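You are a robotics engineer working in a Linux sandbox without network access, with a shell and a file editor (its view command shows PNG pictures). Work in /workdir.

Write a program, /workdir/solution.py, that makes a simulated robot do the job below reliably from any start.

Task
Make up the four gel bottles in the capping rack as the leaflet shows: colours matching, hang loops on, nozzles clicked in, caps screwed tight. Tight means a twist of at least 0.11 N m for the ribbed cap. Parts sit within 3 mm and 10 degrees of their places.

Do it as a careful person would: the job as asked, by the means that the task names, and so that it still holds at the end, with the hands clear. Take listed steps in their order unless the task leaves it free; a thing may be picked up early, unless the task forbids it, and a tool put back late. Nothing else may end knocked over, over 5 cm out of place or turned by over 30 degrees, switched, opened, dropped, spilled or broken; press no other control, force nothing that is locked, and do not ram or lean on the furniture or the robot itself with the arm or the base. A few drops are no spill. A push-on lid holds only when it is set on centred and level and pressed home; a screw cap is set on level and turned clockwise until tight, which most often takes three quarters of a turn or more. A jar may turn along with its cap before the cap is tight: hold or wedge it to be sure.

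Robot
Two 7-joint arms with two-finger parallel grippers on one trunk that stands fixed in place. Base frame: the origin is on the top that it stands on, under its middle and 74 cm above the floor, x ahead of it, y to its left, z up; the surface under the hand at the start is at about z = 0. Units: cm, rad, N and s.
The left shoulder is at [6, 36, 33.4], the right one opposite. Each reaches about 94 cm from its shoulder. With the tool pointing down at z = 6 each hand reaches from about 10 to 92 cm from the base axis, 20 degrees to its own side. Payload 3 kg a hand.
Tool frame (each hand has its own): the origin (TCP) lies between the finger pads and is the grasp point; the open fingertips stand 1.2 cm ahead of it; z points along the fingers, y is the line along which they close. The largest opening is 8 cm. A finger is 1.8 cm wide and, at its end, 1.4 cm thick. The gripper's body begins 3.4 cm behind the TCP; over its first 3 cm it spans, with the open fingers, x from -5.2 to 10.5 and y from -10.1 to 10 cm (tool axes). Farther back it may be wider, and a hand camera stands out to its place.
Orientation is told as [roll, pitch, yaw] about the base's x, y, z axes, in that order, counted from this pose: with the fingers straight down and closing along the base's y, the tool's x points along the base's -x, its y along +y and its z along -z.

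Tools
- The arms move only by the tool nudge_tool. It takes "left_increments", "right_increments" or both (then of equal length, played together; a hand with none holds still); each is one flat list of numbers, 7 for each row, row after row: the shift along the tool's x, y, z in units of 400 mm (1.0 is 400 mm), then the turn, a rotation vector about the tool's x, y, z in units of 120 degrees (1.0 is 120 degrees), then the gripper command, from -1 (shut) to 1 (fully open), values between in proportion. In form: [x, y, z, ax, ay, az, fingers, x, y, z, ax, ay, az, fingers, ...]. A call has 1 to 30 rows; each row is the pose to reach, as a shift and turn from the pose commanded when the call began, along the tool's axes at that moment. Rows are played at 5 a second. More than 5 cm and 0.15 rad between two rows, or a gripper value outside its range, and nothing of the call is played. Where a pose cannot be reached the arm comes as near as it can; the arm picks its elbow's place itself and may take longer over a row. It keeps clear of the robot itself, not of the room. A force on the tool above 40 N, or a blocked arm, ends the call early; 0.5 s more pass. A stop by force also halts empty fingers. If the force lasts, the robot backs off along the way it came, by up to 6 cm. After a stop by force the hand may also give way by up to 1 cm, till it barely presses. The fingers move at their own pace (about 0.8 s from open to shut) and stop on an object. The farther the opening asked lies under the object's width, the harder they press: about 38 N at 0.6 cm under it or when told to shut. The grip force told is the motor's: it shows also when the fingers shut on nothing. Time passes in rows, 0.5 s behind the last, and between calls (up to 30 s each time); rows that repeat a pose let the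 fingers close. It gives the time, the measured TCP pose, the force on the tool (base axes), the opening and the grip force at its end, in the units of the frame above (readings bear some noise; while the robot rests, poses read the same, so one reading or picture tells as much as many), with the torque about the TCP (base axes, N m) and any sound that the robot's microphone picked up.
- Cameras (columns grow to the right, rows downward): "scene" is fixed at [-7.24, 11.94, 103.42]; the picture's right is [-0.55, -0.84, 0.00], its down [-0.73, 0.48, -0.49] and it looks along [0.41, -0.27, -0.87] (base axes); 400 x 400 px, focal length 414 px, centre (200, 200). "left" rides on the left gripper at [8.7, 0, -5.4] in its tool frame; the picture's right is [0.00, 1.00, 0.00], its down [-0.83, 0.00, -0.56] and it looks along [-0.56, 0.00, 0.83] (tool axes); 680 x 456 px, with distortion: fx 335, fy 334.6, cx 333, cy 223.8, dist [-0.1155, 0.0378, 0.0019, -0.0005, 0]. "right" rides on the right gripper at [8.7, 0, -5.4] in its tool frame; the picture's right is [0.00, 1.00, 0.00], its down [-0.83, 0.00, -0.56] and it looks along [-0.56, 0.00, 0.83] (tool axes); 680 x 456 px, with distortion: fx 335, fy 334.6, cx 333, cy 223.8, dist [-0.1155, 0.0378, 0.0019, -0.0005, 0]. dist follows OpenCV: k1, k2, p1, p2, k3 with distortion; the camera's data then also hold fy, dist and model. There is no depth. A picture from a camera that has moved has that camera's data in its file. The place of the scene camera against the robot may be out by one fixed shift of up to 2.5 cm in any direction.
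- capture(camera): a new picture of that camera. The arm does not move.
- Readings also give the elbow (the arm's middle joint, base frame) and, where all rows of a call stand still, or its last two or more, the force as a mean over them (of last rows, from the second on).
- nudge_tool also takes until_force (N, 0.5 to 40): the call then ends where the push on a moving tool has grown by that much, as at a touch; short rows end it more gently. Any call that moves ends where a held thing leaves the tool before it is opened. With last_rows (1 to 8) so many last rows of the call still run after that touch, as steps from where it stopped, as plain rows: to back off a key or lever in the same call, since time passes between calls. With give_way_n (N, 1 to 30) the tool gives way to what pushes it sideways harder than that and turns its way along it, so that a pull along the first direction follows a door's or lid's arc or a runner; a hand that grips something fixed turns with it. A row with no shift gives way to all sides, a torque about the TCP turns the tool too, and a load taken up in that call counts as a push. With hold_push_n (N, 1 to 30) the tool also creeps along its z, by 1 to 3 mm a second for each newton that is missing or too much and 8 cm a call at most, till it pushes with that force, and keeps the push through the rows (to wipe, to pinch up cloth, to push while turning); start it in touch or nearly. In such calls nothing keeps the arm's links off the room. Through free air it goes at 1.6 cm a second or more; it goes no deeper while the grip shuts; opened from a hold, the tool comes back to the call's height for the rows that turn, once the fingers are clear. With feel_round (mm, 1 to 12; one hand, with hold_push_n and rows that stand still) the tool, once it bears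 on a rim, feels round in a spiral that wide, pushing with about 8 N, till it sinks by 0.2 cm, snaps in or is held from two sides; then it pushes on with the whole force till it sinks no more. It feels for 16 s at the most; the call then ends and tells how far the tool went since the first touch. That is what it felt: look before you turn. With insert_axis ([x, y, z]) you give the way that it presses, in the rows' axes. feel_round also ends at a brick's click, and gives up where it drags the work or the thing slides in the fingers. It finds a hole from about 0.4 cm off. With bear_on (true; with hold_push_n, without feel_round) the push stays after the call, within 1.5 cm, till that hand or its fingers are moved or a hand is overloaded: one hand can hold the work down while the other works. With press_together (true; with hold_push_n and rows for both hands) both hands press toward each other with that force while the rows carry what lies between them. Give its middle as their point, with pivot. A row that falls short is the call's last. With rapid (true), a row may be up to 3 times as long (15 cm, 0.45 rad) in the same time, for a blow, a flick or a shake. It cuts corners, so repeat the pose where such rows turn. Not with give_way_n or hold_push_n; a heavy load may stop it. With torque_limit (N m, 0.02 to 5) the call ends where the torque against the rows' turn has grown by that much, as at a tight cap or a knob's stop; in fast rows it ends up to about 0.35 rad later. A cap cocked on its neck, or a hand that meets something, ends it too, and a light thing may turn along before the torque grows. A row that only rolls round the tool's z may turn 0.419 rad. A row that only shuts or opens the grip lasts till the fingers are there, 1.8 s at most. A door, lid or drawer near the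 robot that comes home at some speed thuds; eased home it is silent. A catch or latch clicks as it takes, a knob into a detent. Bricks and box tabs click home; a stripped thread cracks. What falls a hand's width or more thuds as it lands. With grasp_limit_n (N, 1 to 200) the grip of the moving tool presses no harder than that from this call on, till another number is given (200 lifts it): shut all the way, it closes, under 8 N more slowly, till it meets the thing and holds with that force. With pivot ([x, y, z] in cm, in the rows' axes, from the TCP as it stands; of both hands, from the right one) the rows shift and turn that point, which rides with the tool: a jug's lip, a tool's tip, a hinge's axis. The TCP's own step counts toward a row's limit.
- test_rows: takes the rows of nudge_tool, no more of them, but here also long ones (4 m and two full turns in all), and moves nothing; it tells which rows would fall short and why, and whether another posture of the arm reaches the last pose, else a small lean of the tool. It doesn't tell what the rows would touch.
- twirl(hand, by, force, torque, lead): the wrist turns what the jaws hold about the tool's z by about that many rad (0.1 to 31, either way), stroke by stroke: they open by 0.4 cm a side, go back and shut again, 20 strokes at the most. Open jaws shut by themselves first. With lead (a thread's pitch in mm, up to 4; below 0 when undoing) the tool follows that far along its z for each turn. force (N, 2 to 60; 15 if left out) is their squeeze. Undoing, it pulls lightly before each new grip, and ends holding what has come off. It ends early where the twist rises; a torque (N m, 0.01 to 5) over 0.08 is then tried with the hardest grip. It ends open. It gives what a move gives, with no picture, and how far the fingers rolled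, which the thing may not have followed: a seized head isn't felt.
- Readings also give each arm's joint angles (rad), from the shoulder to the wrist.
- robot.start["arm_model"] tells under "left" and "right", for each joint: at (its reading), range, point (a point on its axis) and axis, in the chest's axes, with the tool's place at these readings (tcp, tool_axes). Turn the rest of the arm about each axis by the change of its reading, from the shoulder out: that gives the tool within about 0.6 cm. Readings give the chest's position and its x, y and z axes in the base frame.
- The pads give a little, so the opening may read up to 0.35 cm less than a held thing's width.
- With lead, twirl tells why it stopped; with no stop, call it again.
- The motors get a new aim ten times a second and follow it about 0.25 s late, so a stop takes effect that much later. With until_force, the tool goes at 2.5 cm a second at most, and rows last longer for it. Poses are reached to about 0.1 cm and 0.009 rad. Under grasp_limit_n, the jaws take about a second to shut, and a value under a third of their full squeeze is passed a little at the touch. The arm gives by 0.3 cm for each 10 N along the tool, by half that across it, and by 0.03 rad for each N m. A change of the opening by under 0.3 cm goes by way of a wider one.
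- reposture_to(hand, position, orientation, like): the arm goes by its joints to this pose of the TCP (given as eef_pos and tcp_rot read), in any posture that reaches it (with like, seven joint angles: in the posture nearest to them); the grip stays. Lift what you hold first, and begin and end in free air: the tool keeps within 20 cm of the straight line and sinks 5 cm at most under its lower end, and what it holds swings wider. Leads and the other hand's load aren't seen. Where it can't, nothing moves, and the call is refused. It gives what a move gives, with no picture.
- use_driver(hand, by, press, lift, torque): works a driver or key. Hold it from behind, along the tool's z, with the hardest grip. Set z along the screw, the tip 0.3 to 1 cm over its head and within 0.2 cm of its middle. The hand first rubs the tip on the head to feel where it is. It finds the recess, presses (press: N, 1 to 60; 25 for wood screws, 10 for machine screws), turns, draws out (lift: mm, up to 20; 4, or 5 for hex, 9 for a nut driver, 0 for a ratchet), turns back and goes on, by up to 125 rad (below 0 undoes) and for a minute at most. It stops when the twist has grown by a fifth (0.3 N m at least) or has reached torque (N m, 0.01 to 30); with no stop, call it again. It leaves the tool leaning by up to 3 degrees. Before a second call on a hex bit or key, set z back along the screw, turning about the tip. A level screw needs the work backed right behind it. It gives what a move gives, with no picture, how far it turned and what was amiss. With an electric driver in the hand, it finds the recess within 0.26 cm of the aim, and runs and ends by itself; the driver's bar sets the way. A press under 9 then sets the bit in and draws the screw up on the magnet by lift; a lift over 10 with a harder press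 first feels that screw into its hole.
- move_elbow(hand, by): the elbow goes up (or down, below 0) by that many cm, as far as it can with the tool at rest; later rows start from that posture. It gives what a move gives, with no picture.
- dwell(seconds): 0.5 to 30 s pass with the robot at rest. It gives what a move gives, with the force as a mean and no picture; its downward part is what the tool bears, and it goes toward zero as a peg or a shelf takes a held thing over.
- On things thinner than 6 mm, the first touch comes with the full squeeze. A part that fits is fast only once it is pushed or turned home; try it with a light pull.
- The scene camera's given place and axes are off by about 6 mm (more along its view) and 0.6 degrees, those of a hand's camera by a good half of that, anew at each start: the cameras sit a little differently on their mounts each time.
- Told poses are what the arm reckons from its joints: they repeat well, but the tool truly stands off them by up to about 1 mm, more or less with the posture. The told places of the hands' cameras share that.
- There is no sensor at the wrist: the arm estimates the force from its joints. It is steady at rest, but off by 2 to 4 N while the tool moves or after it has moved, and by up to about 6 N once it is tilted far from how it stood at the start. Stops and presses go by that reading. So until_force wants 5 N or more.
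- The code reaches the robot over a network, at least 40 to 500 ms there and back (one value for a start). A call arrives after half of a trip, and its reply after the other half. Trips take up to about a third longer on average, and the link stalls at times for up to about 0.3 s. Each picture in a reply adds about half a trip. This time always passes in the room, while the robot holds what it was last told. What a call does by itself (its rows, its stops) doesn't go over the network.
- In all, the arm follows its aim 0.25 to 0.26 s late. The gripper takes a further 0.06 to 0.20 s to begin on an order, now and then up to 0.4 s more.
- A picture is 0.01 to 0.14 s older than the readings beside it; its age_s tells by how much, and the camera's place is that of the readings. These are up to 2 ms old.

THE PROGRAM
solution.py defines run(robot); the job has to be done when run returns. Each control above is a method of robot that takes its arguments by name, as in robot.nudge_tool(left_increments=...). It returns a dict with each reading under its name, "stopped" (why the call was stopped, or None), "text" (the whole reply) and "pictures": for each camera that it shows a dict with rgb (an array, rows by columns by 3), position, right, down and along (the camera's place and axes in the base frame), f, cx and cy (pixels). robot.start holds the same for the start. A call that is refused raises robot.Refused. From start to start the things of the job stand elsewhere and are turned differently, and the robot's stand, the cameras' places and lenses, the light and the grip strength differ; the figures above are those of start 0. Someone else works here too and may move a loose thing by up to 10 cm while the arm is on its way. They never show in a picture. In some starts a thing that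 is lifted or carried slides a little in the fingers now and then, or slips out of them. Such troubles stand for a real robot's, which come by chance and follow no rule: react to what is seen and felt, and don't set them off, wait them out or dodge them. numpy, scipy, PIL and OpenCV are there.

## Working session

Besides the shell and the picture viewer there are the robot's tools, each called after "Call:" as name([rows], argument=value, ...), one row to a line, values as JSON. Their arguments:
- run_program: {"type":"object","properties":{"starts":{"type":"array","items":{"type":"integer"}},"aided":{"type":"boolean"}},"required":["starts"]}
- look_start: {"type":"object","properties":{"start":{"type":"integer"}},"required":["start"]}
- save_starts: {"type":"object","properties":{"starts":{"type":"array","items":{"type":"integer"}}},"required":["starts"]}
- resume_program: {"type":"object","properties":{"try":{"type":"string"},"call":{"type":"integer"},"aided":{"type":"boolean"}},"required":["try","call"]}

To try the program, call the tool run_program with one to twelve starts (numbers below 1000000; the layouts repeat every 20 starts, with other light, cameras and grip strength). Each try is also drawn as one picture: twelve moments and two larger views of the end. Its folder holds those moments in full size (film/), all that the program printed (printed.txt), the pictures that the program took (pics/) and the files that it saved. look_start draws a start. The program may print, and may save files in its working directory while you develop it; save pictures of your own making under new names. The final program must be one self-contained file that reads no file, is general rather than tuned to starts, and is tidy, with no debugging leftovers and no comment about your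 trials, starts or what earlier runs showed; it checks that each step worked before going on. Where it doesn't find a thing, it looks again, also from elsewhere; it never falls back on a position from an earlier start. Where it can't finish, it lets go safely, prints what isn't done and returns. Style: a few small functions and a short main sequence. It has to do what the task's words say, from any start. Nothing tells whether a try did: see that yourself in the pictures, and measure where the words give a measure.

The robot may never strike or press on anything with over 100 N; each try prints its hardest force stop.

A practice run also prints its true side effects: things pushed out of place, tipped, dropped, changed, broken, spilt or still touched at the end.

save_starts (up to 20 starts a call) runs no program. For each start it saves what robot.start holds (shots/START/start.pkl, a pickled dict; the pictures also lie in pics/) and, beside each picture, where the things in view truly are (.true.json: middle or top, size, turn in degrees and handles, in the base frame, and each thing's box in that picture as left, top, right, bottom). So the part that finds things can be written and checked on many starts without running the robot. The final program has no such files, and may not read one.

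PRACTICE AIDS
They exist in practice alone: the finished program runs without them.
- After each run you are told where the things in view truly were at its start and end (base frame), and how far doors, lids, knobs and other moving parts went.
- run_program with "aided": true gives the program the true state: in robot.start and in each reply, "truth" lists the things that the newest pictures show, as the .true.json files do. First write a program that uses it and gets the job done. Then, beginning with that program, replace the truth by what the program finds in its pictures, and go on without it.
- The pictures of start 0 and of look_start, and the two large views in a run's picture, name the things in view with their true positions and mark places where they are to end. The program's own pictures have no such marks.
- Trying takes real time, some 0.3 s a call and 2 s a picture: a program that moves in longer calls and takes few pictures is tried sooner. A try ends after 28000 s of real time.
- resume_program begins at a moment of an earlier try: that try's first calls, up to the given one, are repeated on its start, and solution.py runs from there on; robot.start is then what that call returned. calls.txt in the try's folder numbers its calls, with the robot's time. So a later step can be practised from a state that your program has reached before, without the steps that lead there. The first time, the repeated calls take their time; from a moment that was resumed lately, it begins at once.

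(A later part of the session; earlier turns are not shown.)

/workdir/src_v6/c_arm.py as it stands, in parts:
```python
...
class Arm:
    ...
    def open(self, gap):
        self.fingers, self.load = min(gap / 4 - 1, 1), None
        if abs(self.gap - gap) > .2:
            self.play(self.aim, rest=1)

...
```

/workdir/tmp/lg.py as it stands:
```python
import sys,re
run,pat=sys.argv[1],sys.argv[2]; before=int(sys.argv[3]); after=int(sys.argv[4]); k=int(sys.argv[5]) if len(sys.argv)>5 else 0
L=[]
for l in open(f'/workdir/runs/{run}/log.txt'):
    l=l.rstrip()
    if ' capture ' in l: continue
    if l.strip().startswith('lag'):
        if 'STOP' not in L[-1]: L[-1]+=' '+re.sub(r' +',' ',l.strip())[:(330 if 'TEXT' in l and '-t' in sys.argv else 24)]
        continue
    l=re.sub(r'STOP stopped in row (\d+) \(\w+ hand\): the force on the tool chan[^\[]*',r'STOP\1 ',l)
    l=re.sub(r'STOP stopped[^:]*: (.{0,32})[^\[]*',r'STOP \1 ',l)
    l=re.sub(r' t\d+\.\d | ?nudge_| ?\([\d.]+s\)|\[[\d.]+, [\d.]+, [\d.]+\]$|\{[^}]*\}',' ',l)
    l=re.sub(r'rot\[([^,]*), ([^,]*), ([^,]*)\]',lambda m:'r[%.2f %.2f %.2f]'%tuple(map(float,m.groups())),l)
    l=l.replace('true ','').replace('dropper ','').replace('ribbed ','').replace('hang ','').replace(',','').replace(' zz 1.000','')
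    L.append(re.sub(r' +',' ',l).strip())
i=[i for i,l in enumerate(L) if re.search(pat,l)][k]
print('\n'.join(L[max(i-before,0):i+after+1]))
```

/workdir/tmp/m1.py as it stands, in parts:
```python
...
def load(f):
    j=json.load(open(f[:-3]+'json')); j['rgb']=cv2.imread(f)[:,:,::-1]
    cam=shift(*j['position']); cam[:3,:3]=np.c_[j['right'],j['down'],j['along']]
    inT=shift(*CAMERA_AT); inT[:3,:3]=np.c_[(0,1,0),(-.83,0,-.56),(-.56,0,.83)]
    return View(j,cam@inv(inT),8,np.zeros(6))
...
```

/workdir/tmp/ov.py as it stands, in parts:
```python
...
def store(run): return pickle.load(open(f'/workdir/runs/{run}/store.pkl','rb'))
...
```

```bash
cd /workdir; cat src/b_vision.py; cat tmp/devsol.py devlib.py devtrace.py dropx.py tmp/expsol.py
```

```text
# ---------------------------------------------------------------- seeing

class View:
    """One picture of a hand camera, with the tool's pose and opening at that moment."""

    def __init__(self, picture, tool, gap, mount):
        self.image = picture['rgb'].astype(np.float32)
        self.lens = np.array([[picture['f'], 0, picture['cx']], [0, picture['fy'], picture['cy']], [0, 0, 1]])
        self.dist = np.array(picture['dist'], float)
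        self.told = shift(*picture['position'])
        self.told[:3, :3] = Rotation.from_matrix(np.c_[picture['right'], picture['down'], picture['along']]).as_matrix()
        self.tool = tool
        self.remount(mount)
        self.shown = np.ones(self.image.shape[:2], np.float32)
        self.hide(carry(tool, corners(*box)) for box in finger_boxes(gap))

    def remount(self, mount):
        self.camera = self.told @ shift(*mount[:3]) @ turn(*mount[3:])

    def project(self, points):
        local = (points - self.camera[:3, 3]) @ self.camera[:3, :3]
        x, y = np.moveaxis(np.clip(local[..., :2] / np.maximum(local[..., 2:], .1), -2.5, 2.5), -1, 0)
        k1, k2, p1, p2, k3 = self.dist
        r2 = x * x + y * y
        radial = 1 + r2 * (k1 + r2 * (k2 + r2 * k3))
        flat = np.stack([x * radial + 2 * p1 * x * y + p2 * (r2 + 2 * x * x),
                         y * radial + p1 * (r2 + 2 * y * y) + 2 * p2 * x * y], -1)
        return flat * np.diag(self.lens)[:2] + self.lens[:2, 2]

    def point_at(self, pixel, z):
        flat = cv2.undistortPoints(np.array([[pixel]], float), self.lens, self.dist).ravel()
        ray = self.camera[:3, :3] @ np.r_[flat, 1]
        return self.camera[:3, 3] + ray * (z - self.camera[2, 3]) / min(ray[2], -.05)

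    def sample(self, image, pixels, outside=0):
        return cv2.remap(image, pixels.astype(np.float32), None, cv2.INTER_LINEAR, borderValue=outside)

    def hull(self, points):
        return cv2.convexHull(self.project(points).astype(np.float32))[:, 0]

    def mask(self, outlines):
        mask = np.zeros(self.image.shape[:2], np.uint8)
        for outline in outlines:
            cv2.fillPoly(mask, [np.round(outline).astype(np.int32)], 1)
        return mask

    def hide(self, bodies):
        """Leave out the pixels in which these convex bodies stand."""
        self.shown = self.shown * (1 - cv2.dilate(self.mask(map(self.hull, bodies)), np.ones((7, 7))))
        self.evidences = {}
        return self

    def without(self, bodies):
        return copy(self).hide(bodies)

    def patch(self, pose, size):
        """Mask of a flat rectangle."""
        side = np.linspace(-.5, .5, 40)
        ring = np.vstack([np.c_[side, side * 0 - .5], np.c_[side * 0 + .5, side]])
        return self.mask([self.project(carry(pose, np.c_[np.vstack([ring, -ring]) * size, np.zeros(160)]))]) > 0

    def segment(self, mat, rack=()):
        """Sort the pixels into the four colours and bare ground, with the mat as the grey reference."""
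        smooth = cv2.GaussianBlur(self.image, (0, 0), 1.0)
        logs = np.log(smooth + 4)
        shown, on_rack = self.shown > 0, self.mask(map(self.hull, rack)) > 0
        on_mat = self.patch(mat, MAT_SIZE) & shown & ~on_rack
        grey = logs[on_mat][::7] if on_mat.sum() > 2000 else logs[::5, ::5].reshape(-1, 3)
        red, green, blue = np.moveaxis(logs - np.median(grey, 0), -1, 0)
        self.chroma = np.dstack([red - green - .045, blue - green + .05])
        self.strength, hue = norm(self.chroma, axis=2), np.arctan2(self.chroma[..., 1], self.chroma[..., 0])

        def tinted(about, within):
            return shown & (self.strength > .1) & (np.cos(hue - about) > np.cos(within))

        wood = tinted(WOOD_HUE, .27) & (self.strength < .4)
        glare = (smooth.max(2) > 248) & ~on_mat & ~on_rack
        self.colours = {name: tinted(about, .4) & ~wood & ~glare for name, about in HUES.items()}
        plain = ~np.any(list(self.colours.values()), 0)
        self.ground = np.where(on_rack, .3 * plain, wood | (plain & on_mat & (green < .4)))
        self.whitish = plain & on_mat & ~wood & (green > .6)
        self.evidences = {}
        return self

    def evidence(self, kind, colour):
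        """For each pixel, from 1 (shows such a part) to -1 (can't): bottles are pale, the rest vivid."""
        key = kind is BOTTLE, colour
        if key not in self.evidences:
            if kind is BOTTLE:
                tint = self.colours[colour] * np.clip((.42 - self.strength) / .1, -.5, 1) + .4 * self.whitish
            else:
                tint = self.colours[colour] * np.clip((self.strength - .17) / .1, -.3, 1) - .4 * self.whitish
            self.evidences[key] = np.float32(tint - self.ground) * self.shown
        return self.evidences[key]

    def seek_edges(self, pixels, normals, reach):
        """The strongest edge within reach along each normal, and a weight for it."""
        steps = np.arange(-reach - 2, reach + 2.01, .5)
        lines = pixels[:, None] + steps[:, None] * normals[:, None]
        along = normals[:, None, ::-1] * (1, -1)
        profile = sum(self.sample(self.image, lines + k * along) for k in (-1.3, 0, 1.3)) / 3
        slope = norm(gaussian_filter1d(profile, 1.7, axis=1, order=1), axis=2)
        at = 2 + (slope * np.exp(-.5 * (steps / reach) ** 2))[:, 2:-2].argmax(1)
        rows = np.arange(len(at))[:, None]
        for _ in range(2):
            at = np.clip(at - 1 + slope[rows, at[:, None] + (-1, 0, 1)].argmax(1), 1, len(steps) - 2)
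        before, peak, after = slope[rows, at[:, None] + (-1, 0, 1)].T
        offset = steps[at] + .25 * np.clip((after - before) / (2 * peak - before - after + 1e-9), -2, 2)
        weight = np.minimum(peak / 3, 1) * (self.sample(self.shown, lines).min(1) > .5)
        return pixels + offset[:, None] * normals, weight


def fit_edges(views, edges_of, pose_of, start, prior, reaches):
    """Move a model until its edges lie on those in the pictures.

    pose_of(values) gives the model's pose, edges_of(view, pose) its edge points with their normals
    in the picture, and prior(values) further residuals. Returns the values and the share of edge
    points that fit.
    """
    values = np.array(start, float)
    for reach in reaches:
        pose, found = pose_of(values), []
        for view in views:
            points, normals = edges_of(view, pose)
            found.append((view, points, normals, *view.seek_edges(view.project(carry(pose, points)), normals, reach)))

        def misses(trial):
            moved = pose_of(trial)
            return np.concatenate([((view.project(carry(moved, points)) - edges) * normals).sum(1) * weight
                                   for view, points, normals, edges, weight in found])

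        def residuals(trial):
            scale = max(.5, reach / 4)
            miss = misses(trial) / scale
            return np.r_[scale * np.sign(miss) * np.sqrt(np.log1p(miss ** 2)), prior(trial)]

        values = least_squares(residuals, values, max_nfev=25).x
    weights = np.concatenate([entry[-1] for entry in found])
    return values, (weights * (abs(misses(values)) < weights)).sum() / (weights.sum() + 10)


def rack_edges(view, pose):
    """The edges on the rack's top: its rim, the pockets and the colour patches."""
    outlines = [(0, 0, RACK_SIZE[0] / 2, RACK_SIZE[1] / 2, .4, 12, 40)]
    for y in POCKETS_Y:
        outlines += [(0, y, 1.42, 1.92, .8, 4, 6), (PATCH_X, y, .555, 1.4, .25, 3, 6)]
    edges = []
    for (x, y, half_x, half_y, corner, count_x, count_y), side in product(outlines, (1, -1)):
        edges += [(x + side * half_x, y + u * (half_y - corner), 0, 0, 1, 0) for u in np.linspace(-1, 1, count_y)]
        edges += [(x + u * (half_x - corner), y + side * half_y, 0, 1, 0, 0) for u in np.linspace(-1, 1, count_x)]
    points, tangents = np.hsplit(np.array(edges), 2)
    along = view.project(carry(pose, points + .01 * tangents)) - view.project(carry(pose, points))
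    return points, along[:, ::-1] * (-1, 1) / (norm(along, axis=1, keepdims=True) + 1e-9)


def part_edges(kind, view, pose):
    """Points of a part's outline as this view sees it, with their normals in the picture."""
    edges = [np.zeros(5)]   # weightless stand-in for a part that is out of view
    for group, inside in [(kind.solids, -1)] + [(rims, 1) for rims in kind.holes]:
        hulls = [view.hull(carry(pose, body)) for body in group]
        for body, own in zip(group, hulls):
            pixels = view.project(carry(pose, body)).astype(np.float32)
            order = cv2.convexHull(pixels, returnPoints=False).ravel()
            for a, b in zip(order, np.roll(order, -1)):
                side = pixels[b] - pixels[a]
                count = max(1, int(norm(side) / 2.5))
                for u in (np.arange(count) + .5) / count:
                    pixel = (pixels[a] + u * side).tolist()
                    if all(hull is own or inside * cv2.pointPolygonTest(hull, pixel, True) > 2 + 1.5 * inside
                           for hull in hulls):
                        edges.append([*body[a] + u * (body[b] - body[a]), *side[::-1] * (1, -1) / (norm(side) + 1e-9)])
    return np.hsplit(np.array(edges), [3])


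def find_rectangle(views, size, z, contrast, yaws):
    """Pose of a bright (contrast 1) or dark (-1) rectangle lying at height z."""
    cell = .25
    grid = np.stack(np.meshgrid(np.arange(0, 70, cell), np.arange(-70, 70, cell), z, indexing='ij'), -1)[:, :, 0]
    seen = [view.sample(view.shown, view.project(grid)) for view in views]
    logs = [view.sample(np.log(view.image.mean(2) + 4), view.project(grid)) for view in views]
    weight = (sum(seen) > .99).astype(np.float32)
    mosaic = sum(a * b for a, b in zip(seen, logs)) / np.maximum(sum(seen), .5) * weight
    half = int(max(size) / 2 / cell) + 12
    offsets = np.stack(np.meshgrid(*[np.arange(-half, half + 1) * cell] * 2, indexing='ij'), -1)

    def mean_over(area):
        total, count = (cv2.filter2D(layer, -1, area.astype(np.float32), borderType=cv2.BORDER_CONSTANT)
                        for layer in (mosaic, weight))
        return total / np.maximum(count, 1), np.clip(count / area.sum(), 0, 1)

    def match(yaw):
        out = beyond(offsets @ turn(z=yaw)[:2, :2], size)
        (inner, share), (outer, _) = mean_over((out <= 0) & (out > -1.5)), mean_over((out > 0) & (out < 1.5))
        score = contrast * (inner - outer) * share ** .5
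        return score.max(), shift(*grid.reshape(-1, 3)[score.argmax()]) @ turn(z=yaw)

    value, pose = best(map(match, yaws))
    if value < .3:
        raise Trouble('the rack on its mat is not in view')
    return pose


def fit_rack(views, rack, reaches=(5, 3, 2)):
    def pose_of(values):
        return nudged(rack, *values)

    values, share = fit_edges(views, rack_edges, pose_of, np.zeros(4), lambda values: values * (2, 2, 5, 50), reaches)
    return pose_of(values), share


def fit_mount(views, rack):
    """The rack's pose and how the camera truly sits on the hand, from views taken from several sides, or None."""
    def pose_of(values):
        for view in views:
            view.remount(values[3:])
        return nudged(rack, values[0], values[1], 0, values[2])

    def prior(values):
        return values[3:] * np.repeat([2, 100], 3)

    for guess in product((0, .6, -.6), repeat=2):
        values = np.r_[guess, np.zeros(7)]
        for count in range(1, len(views) + 1):
            values, share = fit_edges(views[:count], rack_edges, pose_of, values, prior, (14, 9, 6, 4, 3, 2, 2))
        if share > .87:
            return pose_of(values), values[3:]
    return None


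def silhouette(view, kind, pose, margin):
    """A window of the picture round a part, the part's mask in it, and its whole area."""
    hulls = [view.hull(carry(pose, body)) for body in kind.solids]
    size = np.array(view.image.shape[1::-1])
    low = np.clip(np.vstack(hulls).min(0).astype(int) - margin, 0, size - 1)
    high = np.clip(np.vstack(hulls).max(0).astype(int) + margin + 2, low + 1, size)

    def filled(outline):
        blank = np.zeros((high - low)[::-1], np.uint8)
        return cv2.fillConvexPoly(blank, ((outline - low) * 16).astype(np.int32), 1, shift=4) > 0

    inside = np.any([filled(hull) for hull in hulls], 0)
    for rims in kind.holes:
        inside &= ~np.all([filled(view.hull(carry(pose, rim))) for rim in rims], 0)
    return np.s_[low[1]:high[1], low[0]:high[0]], inside, max(inside.sum(), .7 * max(map(cv2.contourArea, hulls)), 1)


def agreement(view, kind, colour, pose):
    """From 1 where the view shows just this part in this pose, over 0 (can't tell), to -1."""
    margin = 2 + int(.3 * view.lens[0, 0] / norm(pose[:3, 3] - view.camera[:3, 3]))
    window, inside, area = silhouette(view, kind, pose, margin)
    around = cv2.dilate(np.uint8(inside), np.ones((3, 3)), iterations=margin) > inside
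    evidence = view.evidence(kind, colour)[window]
    return evidence[inside].sum() / area - .7 * np.maximum(evidence[around], 0).sum() / max(around.sum(), 10)


def blob_centres(view, kind, colour):
    mask = ((view.evidence(kind, colour) > .5) & view.colours[colour]).astype(np.uint8)
    mask = cv2.morphologyEx(cv2.morphologyEx(mask, cv2.MORPH_OPEN, np.ones((3, 3))), cv2.MORPH_CLOSE, np.ones((5, 5)))
    _, _, stats, centres = cv2.connectedComponentsWithStats(mask)
    return centres[1:][stats[1:, cv2.CC_STAT_AREA] > (100 if kind is BOTTLE else 30)]


def support(views, kind, colour, pose):
    """The views' summed agreement with a pose; clear views count most."""
    values = np.array([agreement(view, kind, colour, pose) for view in views])
    return values @ abs(values)


def turns(kind, pose):
    """The turn about the upright after which a part in this pose looks the same; 0 if it always does."""
    return kind.repeat if abs(pose[2, 2]) > .5 else 2 * PI


def freedoms(kind, pose, free):
    """The ways of moving (x, y, z, yaw, roll, pitch) left to a part that is free, or else rests on something level."""
    return np.eye(6)[[0, 1, 2, 3, 4, 5] if free else [0, 1, 3] if turns(kind, pose) else [0, 1]]


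def climb(rate, kind, pose, free=False):
    """Move a part step by step while its rating grows; returns the rating and the pose."""
    value, moves = rate(pose), freedoms(kind, pose, free) * (1, 1, 1, .7, .5, .5)
    for step in (.5, .25, .1):
        for _ in range(5 + 5 * free):
            trials = [nudged(pose, *step * move, about=kind.middle) for move in np.vstack([moves, -moves])]
            better = best((rate(trial), trial) for trial in trials)
            if better[0] <= value:
                break
            value, pose = better
    return value, pose


def locate(views, kind, colour, rest, allowed):
    """The best support that the views give to a part that rests in this way, and its pose there."""
    def rate(pose):
        return support(views, kind, colour, pose) if allowed(pose) else -9

    starts = []
    for view in views:
        for pixel in blob_centres(view, kind, colour):
            centre = view.point_at(pixel, carry(rest, kind.middle)[2])
            poses = [turn(z=yaw) @ rest for yaw in np.arange(0, turns(kind, rest) or .1, PI / 4)]
            poses = [shift(*centre - carry(pose, kind.middle)) @ pose for pose in poses]
            starts.append(best((agreement(view, kind, colour, pose), pose) for pose in poses if allowed(pose)))
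    starts = sorted((pose for value, pose in starts if value > -.1), key=rate)
    return best(climb(rate, kind, pose) for pose in starts[-4:])


def refine(views, kind, pose, free=False, reaches=(8, 5, 3, 2.5)):
    """Fit a part's outline to the views; returns its pose and the share that fits."""
    moves = freedoms(kind, pose, free)

    def pose_of(values):
        return nudged(pose, *values @ moves, about=kind.middle * (0, 0, 1))

    values, share = fit_edges(views, partial(part_edges, kind), pose_of, np.zeros(len(moves)),
                              lambda values: values, reaches)
    return pose_of(values), share


def identify(views, kind, colour, poses):
    """Of these resting poses, refined, the one that suits the views best, unless a leaning one does far better."""
    rate = partial(support, views, kind, colour)

    def rated(pose, free):
        pose, share = refine(views, kind, pose, free)
        return share + rate(pose) / len(views) - .15 * free if rate(pose) > .05 else -9, pose

    flips = [nudged(pose, yaw=PI, about=kind.middle) for pose in poses if not upright(pose)]
    poses = poses + [climb(rate, kind, pose)[1] for pose in flips]
    fits = sorted((rated(pose, False) for pose in poses), key=lambda fit: -fit[0])
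    if len(views) > 2:
        fits += [rated(climb(rate, kind, pose, True)[1], True) for _, pose in fits[:4]]
    return best(fits)


def match_at_home(view, kind, colour, home):
    """How well a view shows a part in its place, and its pose; a loop may have turned on its neck.

    A bare shoulder looks a little like a loop turned across, so that turning counts against a match.
    """
    poses = [(yaw, nudged(home, yaw=yaw)) for yaw in (np.arange(-PI, PI, .03) if kind is LOOP else [0])]
    return best((agreement(view, kind, colour, pose) - .12 * abs(yaw), pose) for yaw, pose in poses)


def hollowness(views, pose):
    """Above 0 if the views show a cap's dark opening at what this pose takes for its top."""
    total = 0
    for view, (z, outward) in product(views, ((CAP.height, 1), (0, -1))):
        sight = view.camera[:3, 3] - carry(pose, np.array([0, 0, z]))
        if outward * sight @ pose[:3, 2] > .35 * norm(sight):
            rim, bore = (np.median(view.sample(view.image, view.project(carry(pose, lathe((z, radius))))[None]).sum(2))
                         for radius in (1, .5))
            total += outward * (np.log((rim + 1) / (bore + 1)) - .15)
    return total


def fit_held(view, kind, colour, pose):
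    """Fit a vivid part that may have slid between the pads, or a loop that may have tipped and turned too.

    Returns its pose and the share of its outline that fits.
    """
    pads = carry(pose, np.array([0, 0, kind.grip_z - .5]))
    closing, up = view.tool[:3, 1], pose[:3, 2]
    votes = 2 * view.evidence(kind, colour).clip(0, 1) - view.shown
    turns = product(np.arange(-4, 5) * .15, (0, -.2, .2)) if kind is LOOP else [(0, 0)]

    def pose_of(values):
        x, y, z, pitch, yaw = values
        moved = shift(*pads + x * np.cross(closing, up) + y * closing + z * up)
        return moved @ turn(*pitch * closing) @ shift(*-pads) @ pose @ turn(z=yaw)

    def prior(values):
        return values * ((40, 40, 3, 3, 3) if kind is LOOP else (40, 10, 3, 1000, 1000))

    def likelihood(values):
        window, inside, _ = silhouette(view, kind, pose_of(values), 0)
        return votes[window][inside].sum() - 20 * norm(prior(values))

    values = max((np.r_[0, 0, z, angles] for angles, z in product(turns, np.arange(-5, 5) * .2)), key=likelihood)
    tinted = copy(view)
    tinted.image = 80 * view.chroma
    for picture, reaches in ((tinted, (8, 5, 3)), (view, (2, 2))):
        values, share = fit_edges([picture], partial(part_edges, kind), pose_of, values, prior, reaches)
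    return pose_of(values * (1, 0, 1, 1, 1)), share
import sys; sys.path.insert(0,'/workdir')
import importlib, job, dev, devtrace
def run(robot):
    importlib.reload(job); importlib.reload(dev); importlib.reload(devtrace)
    dev.main(job, devtrace, robot)
import numpy as np, cv2, pickle, os, time
from scipy.spatial.transform import Rotation as Rot
R0=np.diag([-1.,1,-1])
def rpy(r): return Rot.from_euler('xyz',r).as_matrix()@R0
def ori(yaw=0,pitch=0,roll=0): return rpy([roll,pitch,yaw])
class Bot:
    def __init__(s,robot):
        s.r=robot; s.last=robot.start; s.cmd={}; s.g={'left':1.,'right':1.}; s.n=0
        for h in s.g: s.cmd[h]=s.pose(h)
    def pose(s,h): return np.array(s.last[h+'_eef_pos'],float), rpy(s.last[h+'_tcp_rot'])
    def rows(s,h,poses,**kw):
        p0,Q0=s.cmd[h]; out=[]
        for p,Q,g in poses:
            out+=list(Q0.T@(p-p0)/40)+list(Rot.from_matrix(Q0.T@Q).as_rotvec()/np.radians(120))+[g]
        s.last=s.r.nudge_tool(**{h+'_increments':[float(v) for v in out]},**kw)
        s.g[h]=poses[-1][2]
        if s.last['stopped'] or kw: s.cmd[h]=s.pose(h)
        else: s.cmd[h]=(np.array(poses[-1][0],float),poses[-1][1])
        return s.last
    def move(s,h,p=None,Q=None,g=None,step=4.0,hold=0,astep=0.14,**kw):
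        p0,Q0=s.cmd[h]
        p=p0 if p is None else np.array(p,float); Q=Q0 if Q is None else Q; g=s.g[h] if g is None else g
        rv=Rot.from_matrix(Q0.T@Q).as_rotvec()
        n=int(max(1,np.ceil(np.linalg.norm(p-p0)/step),np.ceil(np.linalg.norm(rv)/astep)))
        P=[(p0+(p-p0)*k/n,Q0@Rot.from_rotvec(rv*k/n).as_matrix(),g) for k in range(1,n+1)]+[(p,Q,g)]*hold
        while P:
            r=s.rows(h,P[:30],**kw); P=P[30:]
            if r['stopped']: break
        return r
    def show(s,h,tag=''):
        l=s.last
        print(tag,'t',l['time'],l[h+'_eef_pos'],l[h+'_tcp_rot'],'F',l[h+'_force'],'M',l[h+'_moment'],'gap',l[h+'_finger_gap'],l[h+'_gripper_force'],'stop',l['stopped'])
    def snap(s,h,name):
        r=s.r.capture(camera=h); p=r['pictures'][h]
        pickle.dump(r,open(name+'.pkl','wb'))
        cv2.imwrite(name+'.png',p['rgb'][:,:,::-1])
        return p
    def campose(s,cam,Q):
        return np.array(cam,float)-Q@np.array([8.7,0,-5.4])
    def js(s,h,tag=''):
        l=s.last; print(tag,'t',l['time'],l[h+'_eef_pos'],l[h+'_tcp_rot'],'q',l[h+'_joint angles'],'elb',l[h+'_elbow'],l['stopped'])
    def repo(s,h,p,Q,like=None):
        e=Rot.from_matrix(Q@R0.T).as_euler('xyz')
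        kw={} if like is None else {'like':[float(v) for v in like]}
        try: s.last=s.r.reposture_to(hand=h,position=[float(v) for v in p],orientation=[float(v) for v in e],**kw)
        except s.r.Refused as ex:
            print('REFUSED',ex); return None
        s.cmd[h]=(np.array(p,float),Q) if not s.last['stopped'] else s.pose(h)
        return s.last
class Kin:
    def __init__(s,start,h):
        m=start['arm_model'][h]; s.at=np.array(m['at']); s.rng=np.array(m['range']); s.pt=np.array(m['point'])+np.array(start['chest position'])
        s.ax=np.array(m['axis']); s.ax/=np.linalg.norm(s.ax,axis=1)[:,None]
        s.tcp=np.array(m['tcp'])+np.array(start['chest position']); s.Q=Rot.from_matrix(np.array(m['tool_axes']).T).as_matrix()
    def fk(s,q):
        R=np.eye(3); t=np.zeros(3); P=[];A=[]
        for i in range(7):
            p=R@s.pt[i]+t; a=R@s.ax[i]; P.append(p); A.append(a)
            D=cv2.Rodrigues(a*(q[i]-s.at[i]))[0]
            R=D@R; t=D@(t-p)+p
        return R@s.tcp+t,R@s.Q,np.array(P),np.array(A)
    def ik(s,p,Q,q0,q3=None):
        q=np.array(q0,float)
        if q3 is not None: q[2]=q3
        for it in range(60):
            pp,QQ,P,A=s.fk(q)
            e=np.r_[(p-pp)/40,cv2.Rodrigues(Q@QQ.T)[0].ravel()]
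            if np.linalg.norm(e)<1e-4: return q
            J=np.vstack([np.cross(A,pp-P).T/40,A.T])
            if q3 is not None: J[:,2]=0
            dq=J.T@np.linalg.solve(J@J.T+1e-4*np.eye(6),e)
            q=np.clip(q+dq*min(1,0.5/np.abs(dq).max()),s.rng[:,0],s.rng[:,1])
        return None
from dev import *
def install(job,px):
    p=lambda x:P(job,x)
    trace(job,'refine',lambda r,views,kind,pose,free=False,reaches=0:len(views)==1 and f'{kind.name} {p(r[0])} share {r[1]:.2f}'+near(px,r[0],kind))
    trace(job,'fit_rack',lambda r,views,rack,*a:f'{p(r[0])} d{(r[0]-rack)[:3,3]} share {r[1]:.2f}')
    trace(job,'fit_mount',lambda r,*a:r and f'{p(r[0])} mount {r[1][:3]} {np.degrees(r[1][3:])}')
    def fh(r,view,kind,colour,pose):
        d=job.inv(pose)@r[0]
        return f'{kind.name} d {d[:3,3]} rot {np.degrees(job.turn_of(d)).round()} share {r[1]:.2f} pose {p(r[0])}'+near(px,r[0],kind)
    trace(job,'fit_held',fh)
    oldplay=job.Arm.play
    def play(s,tool,*a,**k):
        try: return oldplay(s,tool,*a,**k)
        finally: print(f'      lag {(s.tool-tool)[:3,3]}')
    job.Arm.play=play
    trace(job,'twirl',lambda r,s,by,**k:'TWIRL '+' '.join(l for l in s.reply['text'].split('\n') if 'roll' in l)[:200],job.Arm)
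    oldup=job.update
    def update(bench,views):
        was=[q.pose for q in bench.parts]; t=time.process_time(); oldup(bench,views)
        for q,w in zip(bench.parts,was):
            if q.pose is not w: print(f'update ({time.process_time()-t:.1f}s): {q} {p(q.pose)}'+near(px,q.pose,q.kind))
    job.update=update
    oldex=job.examine
    def examine(bench,part):
        k=len(px.store); t=time.process_time(); oldex(bench,part)
        print(f'examine ({time.process_time()-t:.1f}s): {part} {p(part.pose)}'+('' if part.pose is None else f' axis {part.pose[:3,2]}')+near(px,part.pose,part.kind))
        px.store.append(('examine',px.n,dict(kind=part.kind.name,colour=part.colour,pose=part.pose,mat=bench.mat,views=[d for a,_,d in px.store[k:] if a=='view'],hint=getattr(part,'hint',None))))
    job.examine=examine
    trace(job,'choose',lambda r,bench,parts:f'=== {r.part} {r.arm.side} cost {r.cost:.1f} lean {np.degrees(job.lean_of(r.part.pose@r.grasp)):.0f} homing {r.homing} tilt {r.tilt:.2f}',job.Bench)
    trace(job,'sight',lambda r,bench,plan:f'{plan.part} {r}')
    trace(job,'try_home',lambda r,bench,plan,home:f'{plan.part} {r} short {(plan.arm.tool-home@plan.held)[2,3]:.2f} at {p(home)}'+near(px,home,plan.part.kind))
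    trace(job,'seen_at_home',lambda r,bench,plan:f'{plan.part} '+f'{r}'+near(px,plan.goal,plan.part.kind))
    def vd(v): return dict(pic=v.pic,tool=v.tool,camera=v.camera,gap=v.gap,mount=v.mount,truth=v.truth,n=v.n)
    old=job.View.__init__
    def init(s,picture,tool,gap,mount):
        old(s,picture,tool,gap,mount); s.pic=picture; s.gap=gap; s.mount=mount; s.truth=px.truth; s.n=px.n
        px.store.append(('view',px.n,vd(s)))
    job.View.__init__=init
    def keep(name,fn):
        f=getattr(job,name)
        def g(*a,**k):
            r=f(*a,**k); px.store.append((name,px.n,fn(r,*a,**k))); return r
        setattr(job,name,g)
    keep('fit_held',lambda r,view,kind,colour,pose:dict(view=vd(view),kind=kind.name,colour=colour,pose=pose,r=r))
    keep('try_home',lambda r,bench,plan,home:dict(ok=r,kind=plan.part.kind.name,home=home,goal=plan.goal,grasp=plan.grasp,held=plan.held,side=plan.arm.side,tilt=plan.tilt))
    keep("refine",lambda r,views,kind,pose,free=False,reaches=0:dict(view=vd(views[0]),kind=kind.name,pose=pose,r=r))
    keep('seen_at_home',lambda r,bench,plan:dict(ok=r,kind=plan.part.kind.name,colour=plan.part.colour,pose=plan.goal))
    px.vd=vd
"""Experiment: let parts fall near the end of their carry, inside the whole job."""
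import numpy as np
SHARE=.3; BACK=(2,40)
def install(job,px,log):
    from job import shift,turn,nudged,at_height,norm,Trouble
    rng=np.random.default_rng(int(abs(px.start['left_eef_pos'][0])*1000)+1)
    real=job.insert; dropped=set()
    def insert(bench,plan):
        arm,part=plan.arm,plan.part
        if part not in dropped and rng.random()<SHARE:
            dropped.add(part); part.sent=plan
            tool=at_height(plan.goal,job.HOVER_Z)@plan.held
            way=(arm.tool-tool)[:2,3]; back=min(rng.uniform(*BACK),norm(way))
            tool=nudged(tool,*way/norm(way)*back,rng.uniform(0,1))
            try: bench.travel(arm,tool)
            except Trouble: return real(bench,plan)
            gap=arm.gap; arm.fingers=(gap+.7)/4-1; arm.play(arm.aim,rest=2); arm.shut(); px.dwell(seconds=1.5)
            px.capture(camera=arm.side); ts=list(px.truth); px.capture(camera='scene'); ts+=px.truth
            known=[job.carry(p.pose,p.kind.middle) for p in bench.parts if p.pose is not None and p.kind is part.kind]
            ts=[t for t in ts if 'centre' in t and part.kind.name.split()[-1] in t['name'] and 'rack' not in t['name'] and all(norm(k-t['centre'])>.8 for k in known)]
            ts.sort(key=lambda t:norm(np.array(t['centre'][:2])-tool[:2,3]))
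            rel=lambda c:(np.array(c)-(*bench.home(part,arm)[:2,3],0)).round(1).tolist()
            job.print(f'DROP #{px.n} {part} {back:.0f} ->',*[(rel(t['centre']),t['tilt']) for t in ts[:1]])
            raise Trouble('forced slip')
        dropped.add(part)
        return real(bench,plan)
    job.insert=insert
    pr=job.print
    job.print=lambda *a,**k:pr(*[str(x).replace('Trouble with the ','!')[:75] for x in a],**k) if 'forced' not in str(a[0]) else None
import sys; sys.path.insert(0,'/workdir')
import importlib, job, dev, devtrace, dropx
def run(robot):
    for m in (job,dev,devtrace,dropx): importlib.reload(m)
    class T:
        @staticmethod
        def install(job,px): devtrace.print=dev.print; devtrace.install(job,px); dropx.install(job,px,None)
    dev.main(job, T, robot)
```

```bash
cd /workdir; cat dev.py tmp/sm.py tmp/sh2.py; ls runs | tail -12
```

```text
"""Development harness: logging proxy around the robot and tracing of job functions."""
import sys, time, pickle, traceback, functools
import numpy as np
np.set_printoptions(precision=2, suppress=True, linewidth=200)
class Proxy:
    def __init__(s, robot):
        s._r=robot; s.start=robot.start; s.Refused=robot.Refused; s.n=0; s.t=0; s.truth=robot.start.get('truth'); s.pics=0
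    def __getattr__(s, name):
        f=getattr(s._r,name)
        def g(**kw):
            s.n+=1
            try: r=f(**kw)
            except s.Refused as e:
                print(f'  #{s.n} {name} REFUSED {e}'); raise
            s.t=r.get('time',s.t)
            if r.get('truth') is not None: s.truth=r['truth']
            if name=='capture':
                print(f'  #{s.n} capture {kw["camera"]}'); return r
            h=kw.get('hand') or ('left' if 'left_increments' in kw else 'right')
            ex={k:v for k,v in kw.items() if k not in('hand','left_increments','right_increments','position','orientation','like')}
            txt=r.get('text',''); heard=[l for l in txt.split('\n') if 'heard' in l or 'leant' in l]
            if h+'_eef_pos' in r:
                print(f'  #{s.n} t{s.t:.1f} {name[:6]} {h[0]} {r[h+"_eef_pos"]} rot{r[h+"_tcp_rot"]} F{r[h+"_force"]} gap {r[h+"_finger_gap"]} {ex or ""} {"STOP "+r["stopped"][:90] if r["stopped"] else ""} {heard or ""}')
            return r
        return g
def trace(job,name,fmt,owner=None):
    owner=owner or job; f=getattr(owner,name)
    @functools.wraps(f)
    def g(*a,**k):
        t=time.process_time(); r=f(*a,**k)
        m=fmt(r,*a,**k)
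        if m: print(f'{name} ({time.process_time()-t:.1f}s): {m}')
        return r
    setattr(owner,name,g)
def P(job,pose):
    if pose is None: return 'None'
    return f'{pose[:3,3]} yaw {np.degrees(job.yaw_of(pose)):.1f} zz {pose[2,2]:.3f}'
def near(px,pose,kind=None):
    if not px.truth or pose is None: return ''
    ts=[t for t in px.truth if 'centre' in t and (kind is None or kind.name.split()[-1] in t['name'])]
    if not ts: return ''
    t=min(ts,key=lambda t:np.linalg.norm(np.array(t['centre'][:2])-pose[:2,3]))
    return f' | true {t["centre"]} yaw {t.get("yaw")} tilt {t.get("tilt")}'
def main(job,devtrace,robot):
    import builtins
    log=open('log.txt','w',buffering=1); real=builtins.print
    def lp(*a,**k): real(*a,**k,file=log)
    def both(*a,**k): real(*a,**k); lp(*a,**k)
    globals()['print']=lp; devtrace.print=lp; job.print=both
    px=Proxy(robot); px.store=[]; devtrace.install(job,px)
    try: job.run(px)
    except Exception:
        lp(traceback.format_exc()); real(traceback.format_exc()[-600:])
    finally: pickle.dump(px.store,open('store.pkl','wb'))
import re,sys
# compact story of a run from the first DROP/Trouble on
run=sys.argv[1]; pat=sys.argv[2] if len(sys.argv)>2 else 'DROP|Trouble|^!'; n=int(sys.argv[3]) if len(sys.argv)>3 else 20; k=int(sys.argv[4]) if len(sys.argv)>4 else 0
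call=0; out=[]
for l in open(f'/workdir/runs/{run}/log.txt'):
    m=re.match(r'\s+#(\d+)',l)
    if m: call=m[1]
    if re.match(r'(DROP|Trouble|!|choose|sight.*False|examine|update|seen_at|try_home|Giving|Traceback|Not done)',l):
        l=re.sub(r' \([\d.]+s\)','',l.strip()); l=re.sub(r'\s+',' ',l).replace('hang ','').replace('true ','').replace('[ ','[').replace(' ]',']').replace('=== ','').replace('.000','').replace(' tilt 0.00','')
        l=re.sub(r'(\d\.\d)\d+',r'\1',l); out.append(f'{call} {l[:150]}')
idx=[i for i,l in enumerate(out) if re.search(pat,l.split(' ',1)[1])]
print('\n'.join(out[idx[k]:idx[k]+n]))
from th3 import *
def seg(d,mat): return mkview(d).segment(mat,[carry(nudged(mat,-5.5,0,2.6), corners((-3.7, -13.8, MAT_Z - RACK_Z), (3.7, 13.8, 0)))])
def tr(d,word,xy):
    ts=[t for t in d['truth'] or [] if 'centre' in t and word in t['name'] and norm(np.array(t['centre'][:2])-xy)<1.5]
    return ts[0] if ts else None
E=[];D=[]
for run in sorted(glob.glob('/workdir/runs/032*')+glob.glob('/workdir/runs/027*')):
    run=run.split('/')[-1]; mat=mat_of(run); st=store(run); last=None
    for i,(name,n,d) in enumerate(st):
        if name=='view': last=d
        if name=='seen_at_home' and d['kind']=='hang loop':
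            v=seg(last,mat); goal=d['pose']; t=tr(last,'loop',goal[:2,3])
            a,p=best((agreement(v,LOOP,d['colour'],q),q) for q in (nudged(goal,yaw=y) for y in np.arange(-15,16)*.1))
            q,share=refine([v],LOOP,p)
            v2=v.without([carry(goal,lathe((.4,.82),(1.6,.82)))])
            q2,share2=refine([v2],LOOP,p)
            E.append((np.degrees(yaw_of(p))-t['yaw'],np.degrees(yaw_of(q))-t['yaw'],np.degrees(yaw_of(q2))-t['yaw'],share,share2,t['yaw']))
        if name=='seen_at_home' and d['kind']=='cap':
            xy=d['pose'][:2,3]; after=[e for a,m,e in st[i+1:] if a=='view' and tr(e,'loop',xy) and tr(e,'bottle',xy)]
            if after and tr(last,'loop',xy) and tr(last,'bottle',xy):
                D.append([tr(e,w,xy)['yaw']%180-90 if w=='bottle' else tr(e,w,xy)['yaw'] for e in (last,after[-1]) for w in('bottle','loop')])
E=np.array(E);D=np.array(D)
print('err coarse, refine, refine w/o neck, shares, true'); print(np.percentile(E,[0,5,50,95,100],axis=0).round(1)); print(E.std(0))
D=np.c_[D,D[:,2]-D[:,0],D[:,3]-D[:,1],D[:,3]-D[:,2]]
print(len(D),'b0 l0 b1 l1 db dl rel'); print(np.percentile(D,[0,5,50,95,100],axis=0).round(1)); print(D.mean(0),D.std(0)); print(np.corrcoef(D[:,4],D[:,5])[0,1])
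035_start68
035_start71
035_start74
035_start78
036_start82
036_start84
036_start86
036_start89
036_start92
036_start95
036_start97
036_start99
```

```bash
cd /workdir; python3 tmp/sm.py 036_start86 '=== purple hang loop' 70 | cut -c1-220
```

```text
Traceback (most recent call last):
  File "/workdir/tmp/sm.py", line 12, in <module>
    print('\n'.join(out[idx[k]:idx[k]+n]))
                        ~~~^^^
IndexError: list index out of range
```

```bash
cd /workdir; cat > tmp/ly2.py <<'EOF'
# history of the true yaw of every loop in the rack, from the stored views
import sys,pickle,numpy as np
run=sys.argv[1]; want=sys.argv[2] if len(sys.argv)>2 else None
st=pickle.load(open(f'/workdir/runs/{run}/store.pkl','rb'))
last={}
for name,n,d in st:
    if name=='view' and d['truth']:
        for t in d['truth']:
            if 'centre' in t and t['centre'][2]>4.5 and t['centre'][2]<7.2 and ('loop' in t['name'] or 'bottle' in t['name']) and t['tilt']<10:
                key=t['name']+str(round(t['centre'][1]/3.3))
                y=t['yaw'] if 'loop' in t['name'] else t['yaw']%180-90
                if key not in last or last[key][-1][1]!=y: last.setdefault(key,[]).append((n,y))
for k,v in last.items():
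    if not want or want in k: print(k,v)
EOF
python3 tmp/ly2.py 036_start86; python3 tmp/ly2.py 036_start92; grep -n "DROP\|^!" runs/036_start86/log.txt runs/036_start92/log.txt | cut -c1-160
```

```text
open mint bottle4 [(75, 0.0), (678, -6.0)]
open rose bottle0 [(116, -2.0), (601, -3.0)]
open lemon bottle2 [(133, 0.0), (573, -6.0)]
open lavender bottle-2 [(149, 0.0), (620, 2.0), (652, -3.0)]
hang loop4 [(307, 2.0), (509, 3.0), (678, -3.0)]
hang loop2 [(328, 1.0), (491, 2.0), (573, -4.0)]
hang loop-2 [(349, 4.0), (527, 5.0), (613, -7.0), (620, -4.0), (647, -5.0), (652, -11.0)]
open mint bottle3 [(74, 2.0), (398, -3.0)]
open rose bottle-1 [(91, 1.0), (502, -4.0)]
open lavender bottle-3 [(107, 1.0), (211, 0.0), (373, -1.0), (455, -4.0)]
open lemon bottle1 [(148, -1.0), (427, -4.0)]
hang loop1 [(169, 0.0), (422, 1.0)]
hang loop-1 [(190, 0.0), (315, 1.0), (465, 9.0), (472, 12.0), (479, 17.0), (502, 12.0)]
hang loop-3 [(211, 2.0), (373, 1.0), (455, -3.0)]
hang loop3 [(232, 4.0), (398, -1.0)]
open lemon bottle0 [(252, -1.0)]
hang loop0 [(289, 1.0), (427, -3.0)]
runs/036_start86/log.txt:145:DROP #89 yellow bottle 15 -> ([-6.9, 13.8, 4.0], 0)
runs/036_start86/log.txt:399:DROP #265 pink hang loop 12 -> ([4.3, -13.7, 0.8], 180)
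runs/036_start86/log.txt:691:DROP #437 purple nozzle 20 -> ([19.6, 2.2, 1.6], 0)
runs/036_start92/log.txt:75:DROP #44 yellow bottle 4 -> ([7.8, 0.7, 1.9], 90)
runs/036_start92/log.txt:533:DROP #286 purple nozzle 14 -> ([7.1, 11.7, 1.3], 90)
```

```bash
cd /workdir; python3 tmp/lg.py 036_start86 "#600 " 0 75 | cut -c1-200
```

```text
#600 twirl r [30.38 0.05 9.45] r[0.00 -0.01 0.52] F[1.3 0.9 -0.2] gap 3.7 STOP the twist at the wrist rose to the torque asked for
twirl : TWIRL fingers rolled: 12.654
fit_held : cap d [0.02 0.01 0.09] rot [ 0. -0. 0.] share 0.50 pose [30.39 0.07 7.04] yaw -179.9 | [30.4 0.1 8.4] yaw 143.0 tilt 0
#602 r [30.38 0.05 9.45] r[0.00 -0.01 0.52] F[1.5 0.8 -0.1] gap 3.4 lag [0. 0. 0.]
#603 r [30.33 0.04 13.98] r[0.00 -0.01 0.52] F[1.4 0.0 -2.6] gap 3.4 lag [-0.05 -0.01 -0.02]
choose : === purple cap right cost 0.0 lean 0 homing True tilt -0.00
#604 repost r [32.0 -35.0 52.98] r[0.00 0.00 1.57] F[1.4 1.6 -2.3] gap 3.4
#605 repost l [30.31 -6.54 14.04] r[0.00 -0.01 0.48] F[-0.9 -0.3 -2.1] gap 3.5
refine : loop [30.31 -6.68 6.7 ] yaw 10.8 share 0.43 | [31.2 -6.4 6.8] yaw 5.0 tilt 0
#607 l [30.33 -6.54 12.02] r[-0.01 -0.00 0.65] F[0.0 -1.2 -0.5] gap 3.5 lag [-0. 0.02 0.02]
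#608 l [30.34 -6.57 8.02] r[-0.01 -0.00 0.64] F[0.9 1.2 1.3] gap 3.5 lag [ 0.01 -0.01 0.04]
#609 l [30.34 -6.55 7.97] r[-0.01 -0.00 0.64] F[2.3 1.6 1.4] gap 2.3 lag [ 0.01 0.01 -0.01]
#610 l [30.32 -6.56 7.97] r[-0.01 -0.00 0.48] F[-0.8 -0.8 1.7] gap 2.3 lag [-0.02 0.01 -0.01]
#611 l [30.31 -6.57 7.97] r[-0.01 -0.00 0.48] F[-1.3 -0.6 0.9] gap 3.6 lag [-0.03 -0. -0.01]
#612 l [30.31 -6.51 14.0] r[-0.01 -0.00 0.48] F[1.2 1.0 -2.8] gap 3.6 lag [-0.03 0.06 0. ]
refine : loop [30.28 -6.55 6.7 ] yaw -6.7 share 0.60 | [31.2 -6.6 6.8] yaw -7.0 tilt 0
#614 l [30.29 -6.6 12.04] r[0.00 -0.00 0.34] F[0.8 1.6 0.5] gap 3.6 lag [-0.05 -0.02 0.04]
#615 l [30.37 -6.6 7.99] r[0.00 -0.00 0.34] F[1.3 0.1 -0.3] gap 3.6 lag [ 0.03 -0.02 0.01]
#616 l [30.36 -6.59 7.99] r[0.00 -0.00 0.34] F[0.2 0.9 0.0] gap 2.33 lag [ 0.02 -0.01 0.01]
#617 l [30.31 -6.57 8.0] r[0.00 -0.00 0.48] F[0.5 2.1 -0.4] gap 2.33 lag [-0.03 -0. 0.02]
#618 l [30.32 -6.57 7.98] r[0.00 -0.00 0.48] F[0.4 1.7 -0.3] gap 3.52 lag [-0.02 -0. -0. ]
#619 l [30.36 -6.55 14.08] r[0.00 -0.00 0.48] F[-0.3 -0.1 0.2] gap 3.52 lag [0.02 0.02 0.08]
refine : loop [30.24 -6.66 6.7 ] yaw 1.4 share 0.49 | [31.1 -6.5 6.8] yaw -4.0 tilt 0
choose : === purple cap left cost 0.0 lean 0 homing True tilt -0.00
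#621 repost l [54.1 -8.51 12.49] r[-0.00 -0.00 -0.00] F[-0.4 -1.9 0.1] gap 3.52
refine : cap [48.82 -8.51 0.6 ] yaw 0.0 share 0.76 | [48.9 -8.5 2.1] yaw 45.0 tilt 0
#623 l [48.78 -8.53 12.01] r[-0.00 -0.01 0.00] F[0.4 0.5 0.8] gap 3.52 lag [-0.04 -0.02 0.01]
#624 l [48.85 -8.51 5.8] r[-0.00 -0.00 0.00] F[-0.5 0.0 -0.1] gap 3.52 lag [ 0.03 0. -0. ]
sight : purple cap True
#626 l [48.84 -8.5 3.03] r[-0.00 -0.00 0.00] F[1.3 0.7 -0.1] gap 3.52 lag [ 0.02 0.01 -0.02]
#627 l [48.84 -8.49 3.05] r[-0.00 -0.00 0.00] F[1.8 -0.7 0.5] gap 2.33 lag [ 0.02 0.02 -0. ]
#628 l [48.73 -8.46 14.47] r[-0.00 -0.00 0.00] F[-0.6 -1.8 -0.1] gap 2.33 lag [-0.09 0.05 0.02]
#629 repost l [30.29 -6.47 14.44] r[-0.01 -0.00 -3.14] F[0.9 -1.1 -0.2] gap 2.33
fit_rack : [30.36 3.39 3.24] yaw -0.1 d[ 0.06 -0.02 0.04] share 0.85
#631 l [30.31 -6.51 13.01] r[-0.00 -0.00 3.14] F[-0.2 -0.2 -1.5] gap 2.33 lag [-0.01 0.01 -0.04]
fit_held : cap d [ 0.02 -0. 0.14] rot [-0. -0. -0.] share 0.76 pose [30.31 -6.5 10.7 ] yaw 179.8 | [30.3 -6.5 12.1] yaw -135.0 tilt 0
#633 l [30.36 -6.52 12.13] r[0.00 -0.00 3.14] F[-0.8 0.5 1.0] gap 2.33 lag [ 0.02 -0. -0.03]
#634 l [30.39 -6.53 10.48] r[-0.00 -0.00 3.14] F[1.8 0.3 -2.0] gap 2.33 STOP11
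try_home : purple cap False short 0.58 at [30.34 -6.51 7.59] yaw 179.9 | [30.4 -6.5 9.5] yaw -135.0 tilt 0
#635 l [30.31 -6.52 12.62] r[-0.00 -0.00 3.14] F[0.5 0.5 -1.5] gap 2.33 lag [-0.03 -0. 0.01]
#636 l [30.19 -6.58 12.89] r[-0.00 -0.00 3.14] F[0.9 0.3 -3.3] gap 2.33 lag [-0.01 -0.06 -0.02]
fit_held : cap d [ 0.01 -0. 0.09] rot [-0. -0. -0.] share 0.66 pose [30.21 -6.58 10.53] yaw 179.8 | [30.2 -6.6 12.0] yaw -135.0 tilt 0
#638 l [30.21 -6.54 12.19] r[0.00 -0.00 3.14] F[0.7 0.6 -1.4] gap 2.33 lag [ 0.03 -0.02 -0.02]
#639 l [30.24 -6.52 11.4] r[-0.00 -0.00 3.14] F[0.3 0.5 -2.1] gap 2.33 STOP6
try_home : purple cap False short 1.45 at [30.2 -6.51 7.59] yaw 179.9 | [30.3 -6.5 10.5] yaw -135.0 tilt 1
#640 l [30.14 -6.52 12.69] r[-0.00 -0.00 3.14] F[0.9 -0.6 -1.0] gap 2.33 lag [-0.04 -0. 0.03]
#641 l [30.43 -6.53 12.97] r[-0.00 -0.00 3.14] F[-0.1 1.0 -1.7] gap 2.33 lag [-0.03 -0.01 0.01]
fit_held : cap d [ 0. -0. 0.09] rot [ 0. 0. -0.] share 0.63 pose [30.45 -6.53 10.61] yaw 179.9 | [30.5 -6.5 12.0] yaw -135.0 tilt 1
#643 l [30.48 -6.54 12.27] r[0.00 -0.00 3.14] F[-0.4 1.7 -0.1] gap 2.33 lag [ 0.02 -0.02 0.06]
#644 l [30.46 -6.55 9.88] r[0.00 -0.00 3.14] F[-1.4 -0.3 0.8] gap 2.33 STOP12
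try_home : purple cap True short -0.07 at [30.48 -6.51 7.59] yaw 179.9 | [30.5 -6.5 8.9] yaw -136.0 tilt 0
#645 l [30.46 -6.56 9.88] r[-0.01 -0.01 3.14] F[-0.8 0.5 -1.1] gap 3.42 lag [ 0. -0.04 -0. ]
#646 l [30.51 -6.46 13.99] r[-0.01 -0.01 3.14] F[0.7 -1.2 -0.2] gap 3.42 lag [ 0.05 0.06 -0.01]
seen_at_home : purple cap True | [30.5 -6.5 8.9] yaw -136.0 tilt 0
#648 l [30.51 -6.53 12.98] r[-0.01 -0.01 -3.13] F[0.8 0.9 -0.8] gap 3.42 lag [ 0.03 -0.02 -0.02]
#649 l [30.52 -6.53 10.05] r[-0.01 -0.01 -3.13] F[0.1 0.1 1.7] gap 3.42 lag [ 0.04 -0.02 0.01]
#650 l [30.52 -6.54 10.06] r[-0.01 -0.01 -3.14] F[-0.3 -0.2 1.5] gap 2.33 lag [ 0.04 -0.03 0.02]
#651 twirl l [30.29 -6.47 9.64] r[-0.00 0.00 -2.86] F[1.2 1.6 -1.2] gap 3.7 STOP the twist at the wrist rose to the torque asked for
twirl : TWIRL fingers rolled: 13.212
fit_held : cap d [-0.03 -0.01 -0.27] rot [-0. 0. 0.] share 0.49 pose [30.51 -6.5 6.68] yaw 179.9 | [30.4 -6.4 8.4] yaw -153.0 tilt 0
#653 l [30.29 -6.47 9.64] r[-0.00 0.00 -2.86] F[2.3 1.5 -1.5] gap 3.45 lag [0. 0. 0.]
#654 l [30.25 -6.45 14.03] r[0.00 0.00 -2.86] F[-0.1 -1.0 0.5] gap 3.45 lag [-0.04 0.02 0.03]
choose : === green cap left cost 3.8 lean 17 homing True tilt -0.30
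#655 repost l [30.26 13.36 14.05] r[0.00 0.15 0.03] F[1.4 0.5 -0.2] gap 3.45
refine : loop [30.26 13.36 6.64] yaw 2.6 share 0.60 | [31.1 13.4 6.8] yaw 3.0 tilt 0
choose : === green cap left cost 3.8 lean 17 homing True tilt -0.30
#657 repost l [30.25 -28.53 12.56] r[0.00 0.30 0.00] F[1.1 -2.8 -0.1] gap 3.45
refine : cap [ 23.54 -28.46 0.6 ] yaw 0.0 share 0.64 | [23.7 -28.5 2.1] yaw -119.0 tilt 0
#659 l [23.57 -28.48 12.08] r[0.00 0.30 0.00] F[0.8 -0.5 0.0] gap 3.45 lag [ 0.03 -0.02 0.08]
#660 l [23.59 -28.46 5.86] r[0.00 0.30 0.00] F[0.0 -0.4 -1.5] gap 3.45 lag [0.05 0. 0.06]
sight : green cap True
#662 l [23.58 -28.43 3.24] r[0.00 0.30 0.00] F[-0.2 -1.8 0.2] gap 3.45 lag [0.04 0.03 0.07]
#663 l [23.59 -28.45 3.23] r[0.00 0.30 0.00] F[0.2 0.1 0.8] gap 2.33 lag [0.05 0.01 0.06]
#664 l [23.56 -28.45 14.63] r[0.01 0.30 0.00] F[1.8 0.0 -0.8] gap 2.33 lag [0.02 0.01 0. ]
#665 repost l [30.4 13.34 14.67] r[0.00 0.30 0.00] F[0.8 0.1 -1.0] gap 2.33
fit_rack : [30.21 3.4 3.27] yaw -0.1 d[-0.08 -0.01 0.07] share 0.92
```

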